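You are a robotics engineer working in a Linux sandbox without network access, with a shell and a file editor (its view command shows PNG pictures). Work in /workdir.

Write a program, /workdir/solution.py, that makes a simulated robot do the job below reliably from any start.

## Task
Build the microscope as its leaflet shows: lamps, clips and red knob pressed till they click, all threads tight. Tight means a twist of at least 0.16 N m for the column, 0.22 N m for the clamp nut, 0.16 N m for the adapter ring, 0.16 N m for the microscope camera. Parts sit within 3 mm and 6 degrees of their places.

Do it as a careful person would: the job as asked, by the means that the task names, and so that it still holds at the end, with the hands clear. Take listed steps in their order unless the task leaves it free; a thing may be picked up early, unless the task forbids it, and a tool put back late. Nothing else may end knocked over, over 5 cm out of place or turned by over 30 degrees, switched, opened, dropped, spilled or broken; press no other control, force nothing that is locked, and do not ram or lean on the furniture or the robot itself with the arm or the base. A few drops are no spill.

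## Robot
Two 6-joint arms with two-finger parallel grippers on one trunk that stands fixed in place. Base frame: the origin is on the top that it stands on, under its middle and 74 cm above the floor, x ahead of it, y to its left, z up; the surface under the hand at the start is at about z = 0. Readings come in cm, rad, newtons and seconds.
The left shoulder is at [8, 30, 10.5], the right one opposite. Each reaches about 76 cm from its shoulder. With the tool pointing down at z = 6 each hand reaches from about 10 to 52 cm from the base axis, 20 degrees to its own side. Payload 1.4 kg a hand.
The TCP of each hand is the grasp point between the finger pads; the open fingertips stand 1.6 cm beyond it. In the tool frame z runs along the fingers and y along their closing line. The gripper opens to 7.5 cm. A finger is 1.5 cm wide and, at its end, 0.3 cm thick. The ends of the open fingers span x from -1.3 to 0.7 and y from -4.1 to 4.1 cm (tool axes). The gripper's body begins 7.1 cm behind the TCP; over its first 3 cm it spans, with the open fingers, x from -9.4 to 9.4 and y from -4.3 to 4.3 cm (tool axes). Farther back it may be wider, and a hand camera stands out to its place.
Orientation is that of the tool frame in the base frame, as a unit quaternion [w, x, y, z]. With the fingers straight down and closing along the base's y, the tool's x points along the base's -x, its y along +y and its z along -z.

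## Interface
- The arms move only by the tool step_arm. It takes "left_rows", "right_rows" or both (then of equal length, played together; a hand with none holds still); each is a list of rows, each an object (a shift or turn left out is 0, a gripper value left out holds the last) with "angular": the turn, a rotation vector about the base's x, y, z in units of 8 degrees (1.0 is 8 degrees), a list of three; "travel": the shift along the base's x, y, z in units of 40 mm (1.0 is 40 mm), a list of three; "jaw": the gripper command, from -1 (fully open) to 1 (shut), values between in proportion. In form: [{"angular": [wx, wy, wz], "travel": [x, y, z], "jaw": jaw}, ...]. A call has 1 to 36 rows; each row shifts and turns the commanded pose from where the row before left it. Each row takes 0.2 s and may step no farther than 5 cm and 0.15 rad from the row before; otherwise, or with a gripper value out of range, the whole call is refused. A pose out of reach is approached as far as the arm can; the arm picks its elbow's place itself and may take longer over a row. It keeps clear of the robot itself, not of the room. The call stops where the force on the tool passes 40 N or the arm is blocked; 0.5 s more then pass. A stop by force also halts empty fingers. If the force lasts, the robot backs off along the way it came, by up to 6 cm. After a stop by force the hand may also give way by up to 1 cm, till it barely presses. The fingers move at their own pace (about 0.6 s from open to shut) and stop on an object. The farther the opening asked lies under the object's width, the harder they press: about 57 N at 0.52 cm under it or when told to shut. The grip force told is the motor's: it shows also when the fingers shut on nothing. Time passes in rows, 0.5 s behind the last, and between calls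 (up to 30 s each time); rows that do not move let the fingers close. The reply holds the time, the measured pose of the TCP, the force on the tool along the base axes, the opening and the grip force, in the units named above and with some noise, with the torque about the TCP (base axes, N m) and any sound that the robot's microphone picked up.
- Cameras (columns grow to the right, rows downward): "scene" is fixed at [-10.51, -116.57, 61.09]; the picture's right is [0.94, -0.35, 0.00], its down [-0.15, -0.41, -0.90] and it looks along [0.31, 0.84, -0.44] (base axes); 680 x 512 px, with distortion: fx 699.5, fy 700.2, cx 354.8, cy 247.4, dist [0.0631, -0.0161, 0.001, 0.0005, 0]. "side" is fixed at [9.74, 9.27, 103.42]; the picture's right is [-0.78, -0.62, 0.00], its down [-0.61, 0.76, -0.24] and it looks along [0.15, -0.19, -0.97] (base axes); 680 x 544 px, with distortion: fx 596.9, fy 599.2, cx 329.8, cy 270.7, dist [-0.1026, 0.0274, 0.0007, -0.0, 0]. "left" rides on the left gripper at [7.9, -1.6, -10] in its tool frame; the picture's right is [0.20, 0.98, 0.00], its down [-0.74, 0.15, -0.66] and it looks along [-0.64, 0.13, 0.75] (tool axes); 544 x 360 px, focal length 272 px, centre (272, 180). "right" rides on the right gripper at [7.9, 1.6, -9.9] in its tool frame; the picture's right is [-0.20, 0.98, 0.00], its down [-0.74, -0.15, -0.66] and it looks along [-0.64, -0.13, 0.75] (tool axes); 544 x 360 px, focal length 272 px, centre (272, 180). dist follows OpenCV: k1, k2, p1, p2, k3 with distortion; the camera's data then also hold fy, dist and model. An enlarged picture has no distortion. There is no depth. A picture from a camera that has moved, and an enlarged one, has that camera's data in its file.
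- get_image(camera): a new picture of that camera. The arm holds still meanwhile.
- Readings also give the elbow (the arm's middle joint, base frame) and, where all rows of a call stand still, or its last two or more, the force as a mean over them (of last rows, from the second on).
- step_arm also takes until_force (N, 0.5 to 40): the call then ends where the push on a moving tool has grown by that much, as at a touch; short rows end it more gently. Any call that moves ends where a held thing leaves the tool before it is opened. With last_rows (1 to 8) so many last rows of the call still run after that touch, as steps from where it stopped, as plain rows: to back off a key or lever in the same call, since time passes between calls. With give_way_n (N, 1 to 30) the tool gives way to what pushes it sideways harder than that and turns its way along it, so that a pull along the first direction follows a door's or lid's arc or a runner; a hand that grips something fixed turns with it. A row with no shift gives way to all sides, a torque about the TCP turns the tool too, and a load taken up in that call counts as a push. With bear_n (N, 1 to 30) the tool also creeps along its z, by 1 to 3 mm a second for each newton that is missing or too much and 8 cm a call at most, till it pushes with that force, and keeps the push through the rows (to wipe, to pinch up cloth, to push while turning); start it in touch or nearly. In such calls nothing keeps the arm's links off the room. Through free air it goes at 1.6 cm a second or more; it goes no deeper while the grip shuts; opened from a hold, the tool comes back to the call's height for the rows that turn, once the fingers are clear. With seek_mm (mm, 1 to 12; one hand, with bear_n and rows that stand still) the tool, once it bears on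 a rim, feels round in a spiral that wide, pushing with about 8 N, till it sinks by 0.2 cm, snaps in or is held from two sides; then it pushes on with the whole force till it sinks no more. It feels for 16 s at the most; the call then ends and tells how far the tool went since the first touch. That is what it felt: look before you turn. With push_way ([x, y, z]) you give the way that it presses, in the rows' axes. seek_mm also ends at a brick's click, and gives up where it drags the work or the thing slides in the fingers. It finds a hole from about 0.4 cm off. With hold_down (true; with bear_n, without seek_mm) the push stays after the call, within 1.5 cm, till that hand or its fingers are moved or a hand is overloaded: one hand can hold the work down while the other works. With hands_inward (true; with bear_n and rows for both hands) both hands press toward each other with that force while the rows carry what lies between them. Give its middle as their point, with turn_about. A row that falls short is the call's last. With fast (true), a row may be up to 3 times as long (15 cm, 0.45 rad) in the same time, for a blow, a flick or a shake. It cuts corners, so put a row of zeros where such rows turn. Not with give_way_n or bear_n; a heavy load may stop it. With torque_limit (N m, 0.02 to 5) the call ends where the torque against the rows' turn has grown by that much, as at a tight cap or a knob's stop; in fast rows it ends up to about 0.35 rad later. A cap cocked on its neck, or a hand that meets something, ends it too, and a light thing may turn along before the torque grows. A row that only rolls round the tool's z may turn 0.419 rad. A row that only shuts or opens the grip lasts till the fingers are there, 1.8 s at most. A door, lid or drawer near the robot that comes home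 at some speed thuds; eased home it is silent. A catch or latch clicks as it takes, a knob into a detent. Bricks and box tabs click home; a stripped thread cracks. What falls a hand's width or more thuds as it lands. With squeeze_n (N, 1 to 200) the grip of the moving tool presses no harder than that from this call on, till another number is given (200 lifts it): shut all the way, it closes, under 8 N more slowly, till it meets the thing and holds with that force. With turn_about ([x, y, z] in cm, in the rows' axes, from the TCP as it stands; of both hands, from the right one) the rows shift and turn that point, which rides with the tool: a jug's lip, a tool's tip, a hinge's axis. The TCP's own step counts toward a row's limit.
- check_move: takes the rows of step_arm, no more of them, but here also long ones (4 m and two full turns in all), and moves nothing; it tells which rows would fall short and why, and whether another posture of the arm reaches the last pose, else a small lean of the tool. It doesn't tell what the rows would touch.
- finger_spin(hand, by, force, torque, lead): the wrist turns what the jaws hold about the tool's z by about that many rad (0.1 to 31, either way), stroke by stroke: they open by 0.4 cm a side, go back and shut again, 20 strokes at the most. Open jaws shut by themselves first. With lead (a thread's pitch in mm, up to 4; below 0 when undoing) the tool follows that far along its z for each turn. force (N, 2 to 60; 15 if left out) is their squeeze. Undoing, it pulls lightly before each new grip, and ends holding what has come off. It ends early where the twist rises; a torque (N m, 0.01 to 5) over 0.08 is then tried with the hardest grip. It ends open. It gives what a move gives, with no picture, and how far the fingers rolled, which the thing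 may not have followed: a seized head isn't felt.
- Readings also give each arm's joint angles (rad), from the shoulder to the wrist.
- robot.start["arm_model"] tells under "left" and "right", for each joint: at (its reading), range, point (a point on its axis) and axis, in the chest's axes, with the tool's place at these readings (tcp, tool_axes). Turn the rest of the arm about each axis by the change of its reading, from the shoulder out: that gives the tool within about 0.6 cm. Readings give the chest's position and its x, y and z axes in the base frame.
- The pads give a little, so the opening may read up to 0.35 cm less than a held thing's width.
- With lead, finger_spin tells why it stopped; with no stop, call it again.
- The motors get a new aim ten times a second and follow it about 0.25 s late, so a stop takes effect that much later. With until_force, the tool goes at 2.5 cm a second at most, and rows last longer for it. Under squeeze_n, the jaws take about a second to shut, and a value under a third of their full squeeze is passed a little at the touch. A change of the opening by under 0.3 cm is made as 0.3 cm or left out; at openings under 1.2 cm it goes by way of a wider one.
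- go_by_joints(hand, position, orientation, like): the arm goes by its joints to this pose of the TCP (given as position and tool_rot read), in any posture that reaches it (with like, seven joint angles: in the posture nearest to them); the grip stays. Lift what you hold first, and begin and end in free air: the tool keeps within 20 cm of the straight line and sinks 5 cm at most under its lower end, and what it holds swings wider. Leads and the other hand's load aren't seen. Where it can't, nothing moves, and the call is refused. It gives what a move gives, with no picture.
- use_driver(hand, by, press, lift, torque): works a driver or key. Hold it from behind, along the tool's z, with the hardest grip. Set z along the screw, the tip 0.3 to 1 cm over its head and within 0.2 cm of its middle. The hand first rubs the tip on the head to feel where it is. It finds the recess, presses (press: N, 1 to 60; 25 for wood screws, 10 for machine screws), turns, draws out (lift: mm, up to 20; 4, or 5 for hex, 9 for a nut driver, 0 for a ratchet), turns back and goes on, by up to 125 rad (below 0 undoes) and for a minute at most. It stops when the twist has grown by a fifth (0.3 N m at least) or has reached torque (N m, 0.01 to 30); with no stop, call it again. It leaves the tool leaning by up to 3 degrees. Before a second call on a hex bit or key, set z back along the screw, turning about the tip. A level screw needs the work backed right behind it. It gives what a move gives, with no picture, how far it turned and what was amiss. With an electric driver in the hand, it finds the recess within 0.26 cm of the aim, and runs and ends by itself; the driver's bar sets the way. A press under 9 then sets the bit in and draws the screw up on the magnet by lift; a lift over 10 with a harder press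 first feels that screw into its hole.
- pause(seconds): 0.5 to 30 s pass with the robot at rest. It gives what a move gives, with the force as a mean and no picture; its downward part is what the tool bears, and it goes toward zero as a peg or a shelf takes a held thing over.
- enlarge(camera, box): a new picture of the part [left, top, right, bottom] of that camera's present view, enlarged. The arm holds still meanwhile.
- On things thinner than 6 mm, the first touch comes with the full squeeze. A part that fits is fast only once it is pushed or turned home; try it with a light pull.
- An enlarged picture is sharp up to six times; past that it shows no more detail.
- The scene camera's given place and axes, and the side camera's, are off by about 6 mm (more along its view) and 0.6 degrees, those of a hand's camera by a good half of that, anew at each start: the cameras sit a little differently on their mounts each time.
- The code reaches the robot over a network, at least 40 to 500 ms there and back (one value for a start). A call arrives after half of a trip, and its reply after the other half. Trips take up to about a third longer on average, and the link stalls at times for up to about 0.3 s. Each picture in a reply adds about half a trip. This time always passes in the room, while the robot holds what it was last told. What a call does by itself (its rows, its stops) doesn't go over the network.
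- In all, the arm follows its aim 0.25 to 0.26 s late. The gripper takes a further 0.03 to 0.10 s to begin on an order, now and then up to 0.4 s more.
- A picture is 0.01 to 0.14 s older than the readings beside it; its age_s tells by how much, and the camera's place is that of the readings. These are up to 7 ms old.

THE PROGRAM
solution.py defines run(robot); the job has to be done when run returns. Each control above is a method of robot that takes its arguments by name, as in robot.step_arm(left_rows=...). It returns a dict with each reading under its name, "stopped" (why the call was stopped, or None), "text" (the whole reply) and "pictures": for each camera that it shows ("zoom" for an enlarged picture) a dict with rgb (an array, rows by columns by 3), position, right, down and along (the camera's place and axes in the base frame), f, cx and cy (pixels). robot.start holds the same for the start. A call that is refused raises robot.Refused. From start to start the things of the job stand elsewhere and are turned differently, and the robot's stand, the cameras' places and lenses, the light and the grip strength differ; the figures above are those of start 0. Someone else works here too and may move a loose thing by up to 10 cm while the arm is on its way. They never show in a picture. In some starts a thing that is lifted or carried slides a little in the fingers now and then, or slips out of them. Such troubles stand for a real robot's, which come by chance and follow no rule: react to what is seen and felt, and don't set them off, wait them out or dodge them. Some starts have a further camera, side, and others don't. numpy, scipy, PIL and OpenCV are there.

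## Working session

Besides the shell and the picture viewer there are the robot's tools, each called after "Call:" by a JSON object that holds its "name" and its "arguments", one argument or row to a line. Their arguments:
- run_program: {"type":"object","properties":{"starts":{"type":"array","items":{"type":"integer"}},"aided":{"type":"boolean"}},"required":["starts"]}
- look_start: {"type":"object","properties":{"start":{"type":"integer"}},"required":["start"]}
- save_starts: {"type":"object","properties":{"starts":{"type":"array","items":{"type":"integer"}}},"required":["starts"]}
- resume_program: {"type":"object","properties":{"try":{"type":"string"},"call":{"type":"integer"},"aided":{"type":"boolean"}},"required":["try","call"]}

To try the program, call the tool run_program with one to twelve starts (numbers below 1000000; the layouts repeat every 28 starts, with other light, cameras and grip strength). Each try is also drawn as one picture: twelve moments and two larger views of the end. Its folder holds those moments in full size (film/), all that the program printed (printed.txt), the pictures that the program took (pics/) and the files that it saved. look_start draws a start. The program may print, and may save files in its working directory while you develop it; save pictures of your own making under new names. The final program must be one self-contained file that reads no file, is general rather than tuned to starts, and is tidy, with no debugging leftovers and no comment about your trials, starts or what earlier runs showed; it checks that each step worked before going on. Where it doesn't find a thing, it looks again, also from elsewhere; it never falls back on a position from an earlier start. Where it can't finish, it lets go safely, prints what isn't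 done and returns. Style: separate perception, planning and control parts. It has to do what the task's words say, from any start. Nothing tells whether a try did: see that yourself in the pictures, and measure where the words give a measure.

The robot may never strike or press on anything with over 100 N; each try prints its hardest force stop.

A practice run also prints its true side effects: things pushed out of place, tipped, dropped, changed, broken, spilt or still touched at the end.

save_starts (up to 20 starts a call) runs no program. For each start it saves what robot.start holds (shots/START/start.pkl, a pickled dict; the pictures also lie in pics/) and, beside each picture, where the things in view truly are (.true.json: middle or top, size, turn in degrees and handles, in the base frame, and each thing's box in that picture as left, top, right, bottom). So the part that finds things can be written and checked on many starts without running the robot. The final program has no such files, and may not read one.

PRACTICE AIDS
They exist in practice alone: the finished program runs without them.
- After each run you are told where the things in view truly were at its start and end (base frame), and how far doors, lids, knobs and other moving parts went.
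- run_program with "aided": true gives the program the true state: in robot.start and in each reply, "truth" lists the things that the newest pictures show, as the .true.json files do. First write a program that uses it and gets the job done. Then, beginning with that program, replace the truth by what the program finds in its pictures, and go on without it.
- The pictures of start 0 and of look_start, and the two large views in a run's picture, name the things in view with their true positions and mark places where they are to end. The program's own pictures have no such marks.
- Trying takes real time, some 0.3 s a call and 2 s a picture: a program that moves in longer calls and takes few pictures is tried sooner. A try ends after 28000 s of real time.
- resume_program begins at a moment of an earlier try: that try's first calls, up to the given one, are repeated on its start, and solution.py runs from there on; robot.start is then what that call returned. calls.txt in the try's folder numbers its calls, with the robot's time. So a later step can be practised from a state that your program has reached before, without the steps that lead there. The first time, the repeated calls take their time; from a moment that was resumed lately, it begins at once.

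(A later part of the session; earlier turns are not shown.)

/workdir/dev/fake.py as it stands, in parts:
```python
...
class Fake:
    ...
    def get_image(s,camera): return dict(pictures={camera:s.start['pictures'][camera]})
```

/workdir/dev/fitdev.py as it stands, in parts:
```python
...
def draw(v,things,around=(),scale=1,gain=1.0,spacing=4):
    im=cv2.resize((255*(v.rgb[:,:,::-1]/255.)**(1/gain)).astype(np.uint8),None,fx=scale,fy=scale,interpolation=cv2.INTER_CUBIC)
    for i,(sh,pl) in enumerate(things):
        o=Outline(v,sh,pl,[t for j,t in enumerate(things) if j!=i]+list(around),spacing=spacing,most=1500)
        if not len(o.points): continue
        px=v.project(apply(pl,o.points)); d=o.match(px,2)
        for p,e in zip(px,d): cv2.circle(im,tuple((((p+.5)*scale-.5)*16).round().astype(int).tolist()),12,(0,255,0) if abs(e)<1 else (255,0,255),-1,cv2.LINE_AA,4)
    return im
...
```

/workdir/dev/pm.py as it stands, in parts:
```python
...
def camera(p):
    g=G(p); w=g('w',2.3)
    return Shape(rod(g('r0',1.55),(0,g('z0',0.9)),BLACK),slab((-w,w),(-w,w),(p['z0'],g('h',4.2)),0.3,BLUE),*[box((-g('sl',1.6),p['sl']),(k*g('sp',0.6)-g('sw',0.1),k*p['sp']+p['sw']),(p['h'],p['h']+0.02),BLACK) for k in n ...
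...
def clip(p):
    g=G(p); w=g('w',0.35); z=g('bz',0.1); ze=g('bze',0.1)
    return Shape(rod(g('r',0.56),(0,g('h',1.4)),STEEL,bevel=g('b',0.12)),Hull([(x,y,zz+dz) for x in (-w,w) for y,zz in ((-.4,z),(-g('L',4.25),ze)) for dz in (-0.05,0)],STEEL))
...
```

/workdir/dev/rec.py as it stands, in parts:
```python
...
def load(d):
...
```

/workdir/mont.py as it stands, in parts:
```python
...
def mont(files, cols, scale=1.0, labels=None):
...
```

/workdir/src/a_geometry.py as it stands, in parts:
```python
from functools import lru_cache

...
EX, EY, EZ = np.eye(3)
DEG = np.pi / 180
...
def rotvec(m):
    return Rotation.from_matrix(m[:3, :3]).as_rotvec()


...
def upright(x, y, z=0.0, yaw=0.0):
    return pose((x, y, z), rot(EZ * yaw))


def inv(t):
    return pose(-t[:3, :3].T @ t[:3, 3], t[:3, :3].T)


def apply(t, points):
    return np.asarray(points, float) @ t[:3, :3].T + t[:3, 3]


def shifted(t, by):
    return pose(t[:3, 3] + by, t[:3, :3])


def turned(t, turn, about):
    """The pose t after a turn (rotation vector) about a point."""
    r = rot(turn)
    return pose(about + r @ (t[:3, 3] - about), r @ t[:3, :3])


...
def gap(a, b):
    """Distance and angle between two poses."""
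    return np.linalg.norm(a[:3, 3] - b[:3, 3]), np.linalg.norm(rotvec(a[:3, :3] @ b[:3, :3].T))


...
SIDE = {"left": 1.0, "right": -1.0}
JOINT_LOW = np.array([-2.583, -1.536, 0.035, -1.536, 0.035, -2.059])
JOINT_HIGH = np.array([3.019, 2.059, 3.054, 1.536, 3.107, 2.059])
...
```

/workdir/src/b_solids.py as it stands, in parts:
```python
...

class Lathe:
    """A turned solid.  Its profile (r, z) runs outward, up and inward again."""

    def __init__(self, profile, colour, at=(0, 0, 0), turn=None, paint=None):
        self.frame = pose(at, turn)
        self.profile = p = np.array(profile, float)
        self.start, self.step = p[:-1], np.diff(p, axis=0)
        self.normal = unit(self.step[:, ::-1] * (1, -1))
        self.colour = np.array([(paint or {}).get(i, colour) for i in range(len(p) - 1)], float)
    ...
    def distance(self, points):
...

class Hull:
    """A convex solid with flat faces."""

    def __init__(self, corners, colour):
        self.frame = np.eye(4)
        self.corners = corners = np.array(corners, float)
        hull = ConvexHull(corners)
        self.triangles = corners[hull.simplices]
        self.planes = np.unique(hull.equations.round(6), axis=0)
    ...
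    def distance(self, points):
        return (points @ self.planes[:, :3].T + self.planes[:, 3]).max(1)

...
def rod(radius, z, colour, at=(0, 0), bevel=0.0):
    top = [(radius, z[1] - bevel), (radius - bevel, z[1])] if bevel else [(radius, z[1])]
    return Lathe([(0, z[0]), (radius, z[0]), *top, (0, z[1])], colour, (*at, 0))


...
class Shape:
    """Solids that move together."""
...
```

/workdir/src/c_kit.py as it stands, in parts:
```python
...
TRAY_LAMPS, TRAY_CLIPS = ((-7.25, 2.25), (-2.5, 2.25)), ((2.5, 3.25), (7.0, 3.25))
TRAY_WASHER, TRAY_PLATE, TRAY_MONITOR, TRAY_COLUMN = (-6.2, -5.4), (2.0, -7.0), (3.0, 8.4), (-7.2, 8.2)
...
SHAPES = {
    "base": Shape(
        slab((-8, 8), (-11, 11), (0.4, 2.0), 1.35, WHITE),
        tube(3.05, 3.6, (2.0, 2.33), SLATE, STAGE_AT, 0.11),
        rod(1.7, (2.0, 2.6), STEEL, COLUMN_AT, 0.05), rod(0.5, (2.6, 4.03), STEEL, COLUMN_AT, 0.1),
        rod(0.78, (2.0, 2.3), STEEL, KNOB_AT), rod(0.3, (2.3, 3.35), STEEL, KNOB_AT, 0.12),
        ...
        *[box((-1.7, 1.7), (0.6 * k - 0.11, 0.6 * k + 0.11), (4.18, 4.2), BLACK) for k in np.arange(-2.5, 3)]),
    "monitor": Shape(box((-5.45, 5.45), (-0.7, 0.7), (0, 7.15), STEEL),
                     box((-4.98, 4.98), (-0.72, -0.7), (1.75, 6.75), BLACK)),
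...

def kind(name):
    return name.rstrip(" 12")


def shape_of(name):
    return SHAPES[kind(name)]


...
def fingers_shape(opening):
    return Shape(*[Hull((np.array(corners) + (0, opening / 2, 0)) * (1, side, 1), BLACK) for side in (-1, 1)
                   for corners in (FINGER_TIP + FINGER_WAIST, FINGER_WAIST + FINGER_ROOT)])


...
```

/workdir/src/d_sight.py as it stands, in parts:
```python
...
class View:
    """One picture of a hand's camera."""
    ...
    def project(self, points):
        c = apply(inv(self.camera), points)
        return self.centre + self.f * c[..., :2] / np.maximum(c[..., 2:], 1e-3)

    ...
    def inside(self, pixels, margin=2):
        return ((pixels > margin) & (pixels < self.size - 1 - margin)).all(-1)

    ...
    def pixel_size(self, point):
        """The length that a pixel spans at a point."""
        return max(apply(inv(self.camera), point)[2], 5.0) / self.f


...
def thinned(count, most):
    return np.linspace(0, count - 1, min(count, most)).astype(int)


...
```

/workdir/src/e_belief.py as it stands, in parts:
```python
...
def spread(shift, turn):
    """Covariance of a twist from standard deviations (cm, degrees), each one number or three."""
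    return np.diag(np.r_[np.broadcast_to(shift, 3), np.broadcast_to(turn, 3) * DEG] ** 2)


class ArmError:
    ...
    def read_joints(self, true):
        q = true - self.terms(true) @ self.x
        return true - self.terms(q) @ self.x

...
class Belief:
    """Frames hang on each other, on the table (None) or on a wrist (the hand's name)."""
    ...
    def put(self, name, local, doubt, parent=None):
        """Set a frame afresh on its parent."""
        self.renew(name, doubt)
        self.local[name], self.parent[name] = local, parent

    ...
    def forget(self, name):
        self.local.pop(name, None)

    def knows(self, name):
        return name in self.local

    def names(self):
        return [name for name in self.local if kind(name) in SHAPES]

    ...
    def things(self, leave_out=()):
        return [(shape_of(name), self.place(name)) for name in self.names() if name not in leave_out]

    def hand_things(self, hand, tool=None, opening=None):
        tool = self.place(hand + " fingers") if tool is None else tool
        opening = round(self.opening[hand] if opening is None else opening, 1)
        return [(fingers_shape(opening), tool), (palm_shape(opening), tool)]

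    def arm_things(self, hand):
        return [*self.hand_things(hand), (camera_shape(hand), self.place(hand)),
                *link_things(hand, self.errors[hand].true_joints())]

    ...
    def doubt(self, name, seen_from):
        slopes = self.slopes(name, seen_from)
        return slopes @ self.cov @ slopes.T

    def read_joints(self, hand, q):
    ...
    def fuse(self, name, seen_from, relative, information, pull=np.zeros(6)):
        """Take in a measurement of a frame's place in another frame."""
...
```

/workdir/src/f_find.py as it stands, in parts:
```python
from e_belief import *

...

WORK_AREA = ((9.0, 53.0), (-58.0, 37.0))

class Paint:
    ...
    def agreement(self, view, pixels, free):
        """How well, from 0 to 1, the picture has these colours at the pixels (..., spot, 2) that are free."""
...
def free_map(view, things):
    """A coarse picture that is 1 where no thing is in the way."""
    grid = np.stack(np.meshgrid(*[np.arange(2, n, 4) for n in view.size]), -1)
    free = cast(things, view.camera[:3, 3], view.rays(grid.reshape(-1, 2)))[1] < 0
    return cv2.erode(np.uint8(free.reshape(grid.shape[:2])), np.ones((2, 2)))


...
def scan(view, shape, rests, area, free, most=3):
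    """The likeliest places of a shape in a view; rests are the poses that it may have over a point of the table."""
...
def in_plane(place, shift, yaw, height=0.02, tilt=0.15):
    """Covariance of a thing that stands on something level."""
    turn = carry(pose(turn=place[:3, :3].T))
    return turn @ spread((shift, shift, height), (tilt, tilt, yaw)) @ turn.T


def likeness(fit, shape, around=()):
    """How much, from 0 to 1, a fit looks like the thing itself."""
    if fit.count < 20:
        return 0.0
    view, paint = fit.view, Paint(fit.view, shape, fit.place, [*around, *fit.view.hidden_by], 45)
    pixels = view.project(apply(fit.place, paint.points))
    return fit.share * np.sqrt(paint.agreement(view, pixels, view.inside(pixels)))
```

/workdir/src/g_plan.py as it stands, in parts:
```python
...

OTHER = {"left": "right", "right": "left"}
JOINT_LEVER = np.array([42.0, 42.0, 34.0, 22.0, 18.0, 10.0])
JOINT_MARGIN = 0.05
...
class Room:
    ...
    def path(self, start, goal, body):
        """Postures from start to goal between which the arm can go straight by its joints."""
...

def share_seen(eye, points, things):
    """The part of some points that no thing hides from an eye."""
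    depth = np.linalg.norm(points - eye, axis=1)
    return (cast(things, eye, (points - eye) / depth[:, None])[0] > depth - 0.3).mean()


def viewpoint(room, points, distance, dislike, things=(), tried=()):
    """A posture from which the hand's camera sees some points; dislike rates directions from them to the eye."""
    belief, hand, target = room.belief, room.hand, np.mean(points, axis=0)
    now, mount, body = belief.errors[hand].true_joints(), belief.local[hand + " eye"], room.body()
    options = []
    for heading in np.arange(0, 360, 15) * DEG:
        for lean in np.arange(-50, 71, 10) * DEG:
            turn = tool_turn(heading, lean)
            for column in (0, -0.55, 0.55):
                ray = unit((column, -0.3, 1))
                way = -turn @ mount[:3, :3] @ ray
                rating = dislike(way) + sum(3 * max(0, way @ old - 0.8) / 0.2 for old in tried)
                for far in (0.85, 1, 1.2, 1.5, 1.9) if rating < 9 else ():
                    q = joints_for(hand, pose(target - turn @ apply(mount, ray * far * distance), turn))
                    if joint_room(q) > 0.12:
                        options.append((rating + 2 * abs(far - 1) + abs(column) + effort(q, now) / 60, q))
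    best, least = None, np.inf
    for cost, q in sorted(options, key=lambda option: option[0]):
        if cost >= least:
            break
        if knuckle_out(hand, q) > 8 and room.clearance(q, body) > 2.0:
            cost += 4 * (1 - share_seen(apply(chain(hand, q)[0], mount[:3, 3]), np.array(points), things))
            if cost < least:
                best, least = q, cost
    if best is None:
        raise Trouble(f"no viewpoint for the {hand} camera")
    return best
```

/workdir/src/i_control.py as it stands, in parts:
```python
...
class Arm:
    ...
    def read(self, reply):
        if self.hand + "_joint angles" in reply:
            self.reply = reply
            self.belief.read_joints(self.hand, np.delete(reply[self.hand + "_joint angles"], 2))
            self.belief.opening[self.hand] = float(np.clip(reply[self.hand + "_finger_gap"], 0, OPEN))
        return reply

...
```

View /workdir/v/a.png

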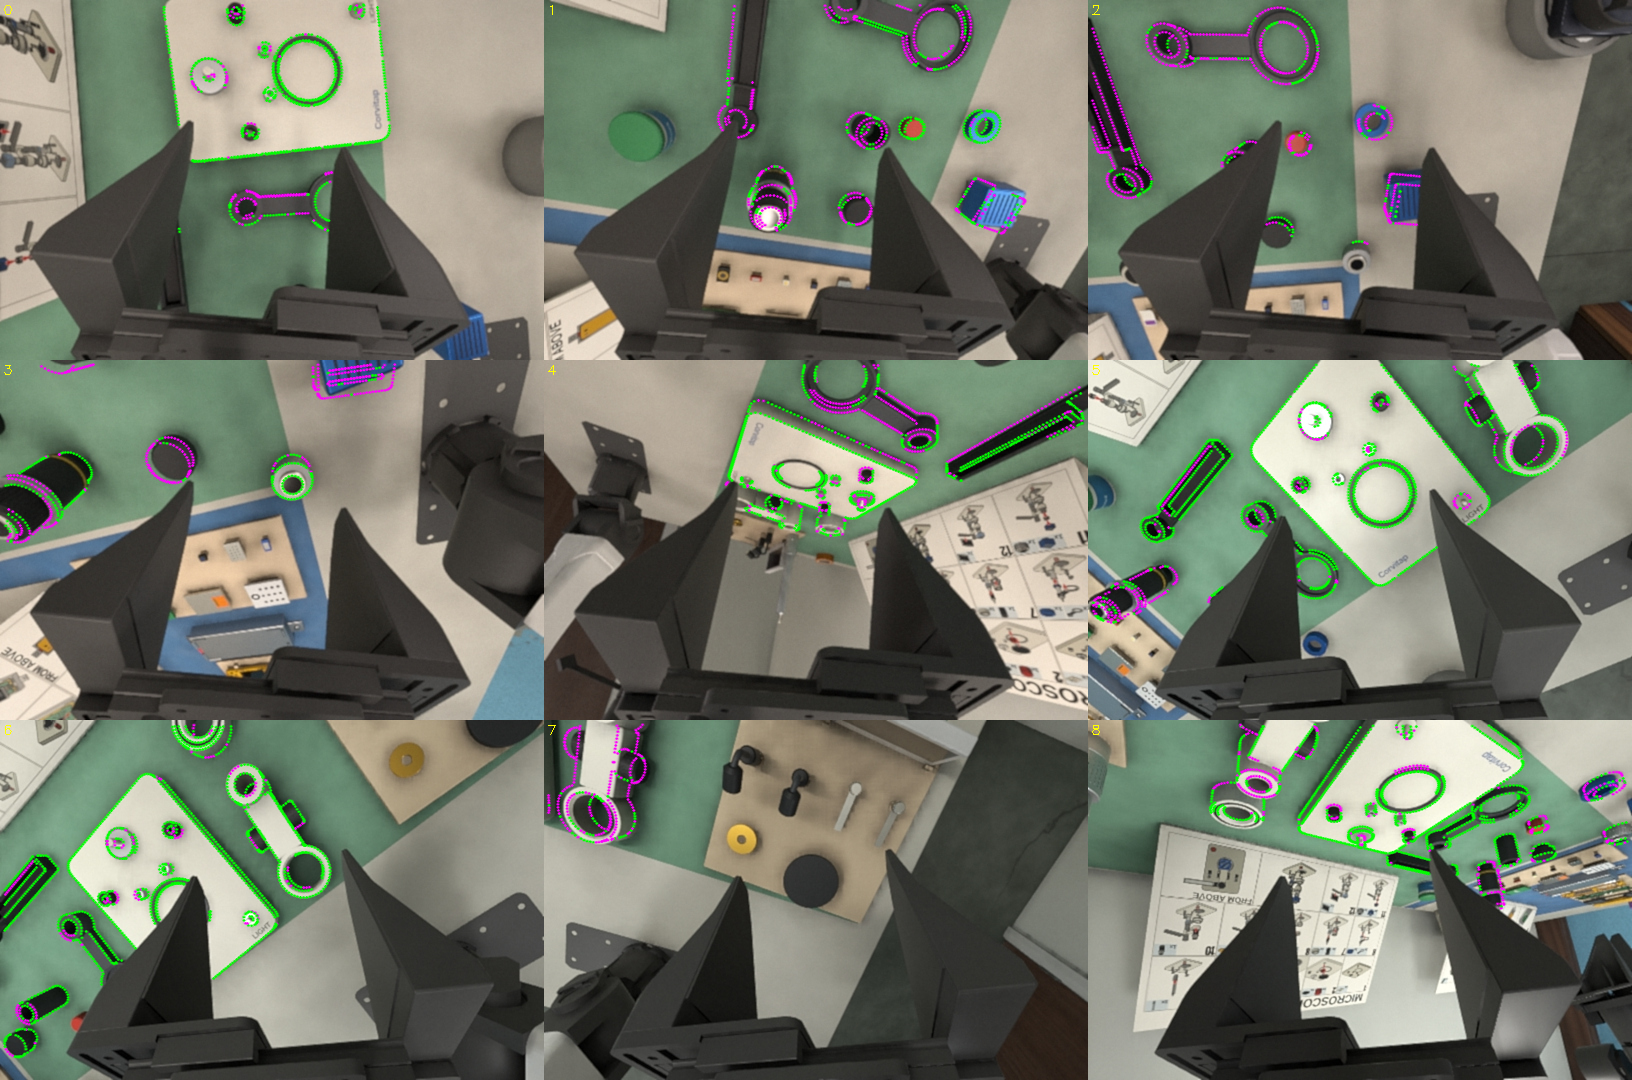

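```bash
cd /workdir; python - <<'E'
s=open('src/c_kit.py').read()
s=s.replace('''def kind(name):''','''# How the parts on the tray stand on it, and how the others lie on the table: yaw and its range either way.
ON_TRAY = {
    "plate": upright(*TRAY_PLATE, 1.5), "washer": upright(*TRAY_WASHER, 1.5), "column": upright(*TRAY_COLUMN, 0.6),
    "monitor": upright(*TRAY_MONITOR, 0.8),
    **{f"lamp {i + 1}": upright(*at, 1.9) for i, at in enumerate(TRAY_LAMPS)},
    **{f"clip {i + 1}": upright(*at, 1.6) for i, at in enumerate(TRAY_CLIPS)}}
ON_TABLE = {"base": (-90, 24), "tray": (-90, 24), "focus arm": (-90, 30), "lamp bracket": (-90, 30),
            "screen bracket": (-90, 36), "ring light": (0, 0), "lens": (0, 0), "camera": (0, 87), "collar": (0, 0),
            "knob": (0, 0), "spacer": (0, 0), "nut": (0, 0), "adapter": (0, 0), "jar": (0, 0)}
SHAPES["full tray"] = Shape(*SHAPES["tray"].solids, *[
    solid.moved(ON_TRAY[name]) for name in ("plate", "washer", "lamp 1", "lamp 2")
    for solid in SHAPES[name.rstrip(" 12")].solids])


def kind(name):''')
s=s.replace('''    "monitor": Shape(''','''    "jar": Shape(rod(2.0, (0, 3.0), (45, 105, 140)), rod(2.1, (3.0, 4.0), (75, 150, 90))),
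    "monitor": Shape(''')
open('src/c_kit.py','w').write(s)
s=open('src/b_solids.py').read()
s=s.replace('''class Lathe:''','''class Solid:
    def moved(self, place):
        twin = copy(self)
        twin.frame, twin.middle = place @ self.frame, apply(place, self.middle)
        return twin


class Lathe(Solid):''').replace("class Hull:","class Hull(Solid):")
open('src/b_solids.py','w').write(s)
s=open('src/a_geometry.py').read().replace("from functools","from copy import copy\nfrom functools")
open('src/a_geometry.py','w').write(s)
s=open('src/f_find.py').read()
s+='''

class Eyes:
    """Takes pictures with the hands' cameras and keeps the belief in step with them."""

    def __init__(self, robot, belief):
        self.robot, self.belief, self.hints = robot, belief, {}

    def view(self, picture, hand):
        belief = self.belief
        return View(picture, hand, belief.place(hand + " eye"), belief.hand_things(hand) + belief.arm_things(OTHER[hand]))

    def picture(self, hand):
        return self.view(self.robot.get_image(camera=hand)["pictures"][hand], hand)

    def close_up(self, hand, points, margin=1.0):
        """An enlarged picture round some points."""
        local = apply(inv(self.belief.place(hand + " eye")), points)
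        pixels = PICTURE / 2 + FOCAL * local[:, :2] / np.maximum(local[:, 2:], 1)
        size = np.ptp(pixels, axis=0) + 2 * margin * FOCAL / max(local[:, 2].min(), 5)
        size = PICTURE * np.clip((size / PICTURE).max(), 1 / 5, 1)
        if size[0] > 0.8 * PICTURE[0]:
            return self.picture(hand)
        corner = np.clip((pixels.min(0) + pixels.max(0) - size) / 2, 0, PICTURE - size)
        reply = self.robot.enlarge(camera=hand, box=[int(a) for a in (*corner, *(corner + size))])
        return self.view(reply["pictures"]["zoom"], hand)

    def fit(self, view, name, shape=None, **options):
        belief, eye = self.belief, view.hand + " eye"
        view.camera = belief.place(eye)
        view.hidden_by = belief.hand_things(view.hand) + belief.arm_things(OTHER[view.hand])
        if name.endswith("fingers"):
            view.hidden_by = view.hidden_by[1:]
        return Fit(view, shape or shape_of(name), belief.place(name), belief.doubt(name, eye),
                   belief.things([name]), **options)

    def accept(self, name, fit):
        view = fit.view
        self.belief.fuse(name, view.hand + " eye", inv(view.camera) @ fit.place, fit.information, fit.pull)

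    def measure(self, view, name, least=0.62):
        """Fit a known thing in a view and take the result in if it is sound."""
        fit = self.fit(view, name)
        fit.sound = fit.count >= 25 and fit.share >= least and fit.surprise < 5.5
        if fit.sound:
            self.accept(name, fit)
        return fit

    def measure_fingers(self, view):
        name, opening = view.hand + " fingers", self.belief.opening[view.hand]
        fit = self.fit(view, name, fingers_shape(round(opening, 2)), rim_only=True)
        if fit.share > 0.75 and fit.surprise < 5.5:
            self.accept(name, fit)

    def measure_all(self, view):
        """Fit the known things that a view shows fairly large, the surest first."""
        belief = self.belief
        shown = [name for name in belief.names() if name != "jar"
                 and view.inside(view.project(apply(belief.place(name), shape_of(name).middle)), -20)
                 and shape_of(name).reach > 12 * view.pixel_size(belief.place(name)[:3, 3])]
        return {name: self.measure(view, name, 0.7) for name in sorted(shown, key=lambda n: -shape_of(n).reach)}

    def search(self, view, name, rests=None, area=WORK_AREA, sure=0.62):
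        """Look for a thing anywhere in a view; an unsure sighting is kept as a hint."""
        belief, eye = self.belief, view.hand + " eye"
        shape = SHAPES["full tray"] if name == "tray" else shape_of(name)
        if rests is None:
            middle, wide = ON_TABLE[name]
            rests = [upright(0, 0, 0, yaw * DEG) for yaw in np.arange(middle - wide, middle + wide + 1, 6)]
        view.camera, others = belief.place(eye), belief.things([name])
        trials = []
        for place in scan(view, shape, rests, area, free_map(view, view.hidden_by + others)):
            belief.put(name, place, in_plane(place, 0.1 * shape.reach + 0.2, 4))
            if not any(other.distance(at, apply(place, shape.skin(1.0)), 0) < -0.35 for other, at in others):
                fit = self.fit(view, name, shape)
                trials.append((likeness(fit, shape, others), fit))
            belief.forget(name)
        merit, fit = max(trials, key=lambda trial: trial[0], default=(0, None))
        if merit > max(0.3, self.hints.get(name, (0,))[0]):
            self.hints[name] = merit, apply(fit.place, shape.middle)
        if merit < sure:
            return False
        place = min(rests, key=lambda rest: gap(rest, fit.place)[1])
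        place = shifted(turned(place, EZ * rotvec(fit.place @ inv(place))[2], place[:3, 3]), fit.place[:3, 3] * (1, 1, 0))
        belief.put(name, place, in_plane(place, 5, 8))
        self.accept(name, fit)
        self.hints.pop(name, None)
        if name == "tray":
            for part, local in ON_TRAY.items():
                belief.put(part, local, spread((0.15, 0.15, 0.03), 2.5 if "lamp" in part else (0.5, 0.5, 2.5)), "tray")
        return True
'''
s=s.replace('''    pixels = view.project(apply(fit.place, paint.points))
    return fit.share * np.sqrt(paint.agreement(view, pixels, view.inside(pixels)))''','''    pixels = view.project(apply(fit.place, paint.points))
    skin = apply(fit.place, shape.skin(1.0))
    skin = skin[thinned(len(skin), 150)]
    shown = view.inside(view.project(skin)).mean() * share_seen(view.camera[:3, 3], skin, [*around, *view.hidden_by])
    return (fit.share * np.sqrt(paint.agreement(view, pixels, view.inside(pixels)))
            * min(1, shown / (0.6 if shape.reach > 10 else 0.8)))''')
s=s.replace("WORK_AREA = (","PICTURE, FOCAL = np.array([544, 360]), 272.4\nWORK_AREA = (")
open('src/f_find.py','w').write(s)
s=open('src/g_plan.py').read()
i=s.index('def share_seen'); j=s.index('def viewpoint'); fn=s[i:j]; s=s[:i]+s[j:]
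s=s.replace('OTHER = {"left": "right", "right": "left"}\n','').replace('from e_belief','from f_find')
open('src/g_plan.py','w').write(s)
open('src/b_solids.py','a').write('\n\n'+fn.rstrip()+'\n')
s=open('src/a_geometry.py').read().replace('JOINT_LOW =','OTHER = {"left": "right", "right": "left"}\nJOINT_LOW =',1)
open('src/a_geometry.py','w').write(s)
s=open('t2.py').read()
s=s[:s.index('def yaws')]
open('dev/show.py','w').write(s.replace("sys.path[:0]=['dev','src']","sys.path[:0]=['/workdir','/workdir/dev','/workdir/src']"))
E
cat > t2.py <<'E'
import sys; sys.path.insert(0,'dev')
from show import *
def main(d,verbose):
    L=load(d); b=Belief(); ey=Eyes(None,b); ims=[]; n=int(d.split('start')[1]); T=truth(n); t0=time.time()
    for e in L:
        for h in SIDE:
            if h+'_joint angles' in e[3]: b.read_joints(h,np.delete(e[3][h+'_joint angles'],2))
        if e[1]!='get_image': continue
        h=e[2]['camera']; v=ey.view(pic(e[3]['pictures'][h]),h); ey.measure_fingers(v); F=ey.measure_all(v); new=[]
        for name in ON_TABLE:
            if not b.knows(name) and b.knows('base')|(name=='base') and ey.search(v,name): new.append(name)
        if 'tray' in new: F.update({k:ey.measure(v,k,.7) for k in ON_TRAY})
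        if verbose: print(h,' '.join(f'{k} {f.share:.2f}/{f.surprise:.1f}{"" if f.sound else "X"}' for k,f in F.items() if f.count),'NEW',new)
        v.camera=b.place(h+' eye'); v.hidden_by=b.hand_things(h); ims.append(draw(v,b.things()))
    print(d,'t %.0f'%(time.time()-t0),'missing',[(k,ey.hints.get(k)) for k in ON_TABLE if not b.knows(k)])
    t=T['microscope base']; G=upright(*t['centre'][:2],0,t['yaw']*DEG)@inv(b.place('base')); s=''
    for k in b.names():
        t=T.get(NAMES.get(k,k))
        if t and k in('knob','spacer','lens','collar','ring light'): s+=' %s %.2f'%(k,np.linalg.norm((G@b.place(k))[:2,3]-t['centre'][:2]))
    print(s,[(k,b.local[k][:3,3]) for k in ('column','monitor') if b.knows(k)])
    cv2.imwrite('v/a.png',mont(ims,3))
for d in sys.argv[2:]: main(d,int(sys.argv[1]))
E
python t2.py 1 runs/010_start{0,26,19}
```

```text
left  NEW ['base', 'collar']
left collar 0.98/0.9 NEW ['lens', 'camera', 'knob', 'spacer']
left camera 0.78/2.6 spacer 0.99/1.5 collar 0.99/1.4 NEW ['lamp bracket', 'screen bracket', 'adapter']
left screen bracket 0.85/1.4 lens 0.84/2.7 spacer 1.00/2.2 adapter 0.89/1.5 knob 1.00/1.1 NEW ['nut']
left base 0.90/2.2 NEW ['focus arm']
right base 0.95/2.7 screen bracket 0.95/1.5 focus arm 0.96/2.5 lamp bracket 0.98/0.8 lens 0.89/1.5 NEW []
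right base 0.94/1.3 screen bracket 0.94/1.3 focus arm 0.95/1.4 lamp bracket 1.00/0.7 lens 0.97/0.6 NEW ['ring light']
right focus arm 0.88/1.8 plate 1.00/0.9 washer 0.61/1.3X lamp 1 0.91/0.8 lamp 2 0.92/0.7 clip 1 0.78/0.4 clip 2 0.82/0.3 NEW ['tray']
right base 0.93/1.8 column 0.89/2.8 screen bracket 0.95/0.4X focus arm 0.93/1.2 lamp bracket 0.97/0.8 lens 0.85/0.6 lamp 1 0.87/2.1 lamp 2 0.76/0.8X ring light 0.84/0.5 spacer 1.00/0.6 adapter 0.93/0.2X nut 0.85/0.3 NEW []
runs/010_start0 t 13 missing [('jar', (np.float64(0.44556963438692837), array([23.91,  8.78,  2.33])))]
 collar 0.12 lens 0.08 knob 0.15 spacer 0.07 ring light 0.13 [('column', array([-7.14,  8.09,  0.62])), ('monitor', array([3. , 8.4, 0.8]))]
left  NEW ['base', 'collar']
left collar 0.98/1.4 NEW ['lens', 'camera', 'knob', 'spacer', 'nut']
left camera 0.77/1.5 spacer 1.00/1.5 nut 1.00/0.7X collar 0.93/1.7 NEW ['lamp bracket']
left lens 0.84/3.2 spacer 0.99/2.9 nut 0.96/0.7 knob 1.00/1.6 NEW []
left base 0.95/2.1 lamp bracket 1.00/1.6 NEW []
right base 0.89/2.8 lamp bracket 0.95/0.4 lens 0.77/0.4 NEW ['focus arm']
right base 0.94/1.5 focus arm 0.89/2.7 lamp bracket 1.00/1.1 NEW ['ring light']
right focus arm 0.81/3.2 NEW []
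right base 0.88/0.8 focus arm 0.86/1.4 lamp bracket 0.95/0.8 lens 0.82/0.6 camera 0.91/1.4 ring light 0.76/0.3 spacer 0.97/0.2 collar 0.92/0.5 NEW []
runs/010_start26 t 16 missing [('tray', (np.float64(0.5419886671428873), array([ 36.81, -37.14,   0.32]))), ('screen bracket', (np.float64(0.5946826267925899), array([44.48, 18.2 ,  0.2 ]))), ('adapter', (np.float64(0.5553021818277588), array([19.13, 30.59,  1.14]))), ('jar', (np.float64(0.4506454702762706), array([52.66, 24.84,  2.35])))]
 collar 0.16 lens 0.30 knob 0.23 spacer 0.26 ring light 0.04 []
left  NEW ['base']
left  NEW ['lamp bracket', 'collar', 'knob', 'spacer', 'nut']
left lamp bracket 0.82/1.1 spacer 0.97/1.6 nut 0.83/1.0X collar 0.97/2.7 knob 0.87/0.8 NEW ['screen bracket', 'camera']
left nut 0.96/0.8 NEW ['lens', 'adapter']
left base 0.85/1.0 screen bracket 0.80/1.1 lamp bracket 0.91/3.0 NEW []
right base 0.90/2.6 screen bracket 0.92/1.9 lamp bracket 0.94/0.2 lens 0.78/1.7 NEW ['focus arm']
right base 0.90/1.9 screen bracket 0.87/0.7 focus arm 0.94/2.3 lamp bracket 0.98/1.2 spacer 0.96/0.6 nut 1.00/1.0 NEW []
right focus arm 0.84/1.9 NEW []
right base 0.88/2.8 screen bracket 0.95/0.9 focus arm 0.94/2.6 lamp bracket 0.97/1.4 lens 0.94/0.5 spacer 0.88/0.1 adapter 0.88/1.0 collar 0.86/0.3 NEW ['ring light']
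runs/010_start19 t 14 missing [('tray', (np.float64(0.5675145155475261), array([ 33.11, -44.54,   0.49]))), ('jar', (np.float64(0.32072242375514926), array([53.03, 18.25,  2.42])))]
 collar 0.14 knob 0.14 spacer 0.17 lens 0.24 ring light 0.16 []
```

```bash
cd /workdir; cat > t3.py <<'E'
import sys; sys.path.insert(0,'dev')
from show import *
from scipy.optimize import minimize
d='runs/010_start19'
L=load(d); b=Belief(); ey=Eyes(None,b); V=[]
for e in L:
    for h in SIDE:
        if h+'_joint angles' in e[3]: b.read_joints(h,np.delete(e[3][h+'_joint angles'],2))
    if e[1]!='get_image': continue
    h=e[2]['camera']; v=ey.view(pic(e[3]['pictures'][h]),h); ey.measure_fingers(v); F=ey.measure_all(v)
    for name in ON_TABLE:
        if name!='jar' and not b.knows(name) and b.knows('base')|(name=='base'): ey.search(v,name)
    v.camera=b.place(h+' eye'); V.append(v)
v=V[1]; res=[]
for r in (2.0,2.15,2.3,2.45):
  for H in (3.5,4,4.5,5,5.5,6):
    sh=Shape(rod(r-.1,(0,H-1),(45,105,140)),rod(r,(H-1,H),(75,150,90))); pl=upright(53,18.3); f=Fit(v,sh,pl,in_plane(pl,.5,1)); res.append((round(f.share,2),r,H,f.place[:2,3]))
print(sorted(res,key=lambda a:-a[0])[:6]); print(v.rgb[135,95],v.rgb[130,124],v.rgb[130,118])
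im=cv2.resize(v.rgb[90:180,45:155,::-1],None,fx=5,fy=5,interpolation=cv2.INTER_CUBIC); cv2.imwrite('v/a.png',im)
E
python t3.py
```

```text
[(np.float64(0.7), 2.3, 3.5, array([53.27, 18.28])), (np.float64(0.65), 2.15, 5.5, array([52.32, 17.64])), (np.float64(0.62), 2.3, 4.5, array([52.73, 17.9 ])), (np.float64(0.6), 2.0, 5, array([52.41, 17.69])), (np.float64(0.58), 2.0, 3.5, array([52.98, 18.04])), (np.float64(0.58), 2.15, 5, array([52.58, 17.78]))]
[ 75 134  86] [45 69 79] [59 78 58]
```

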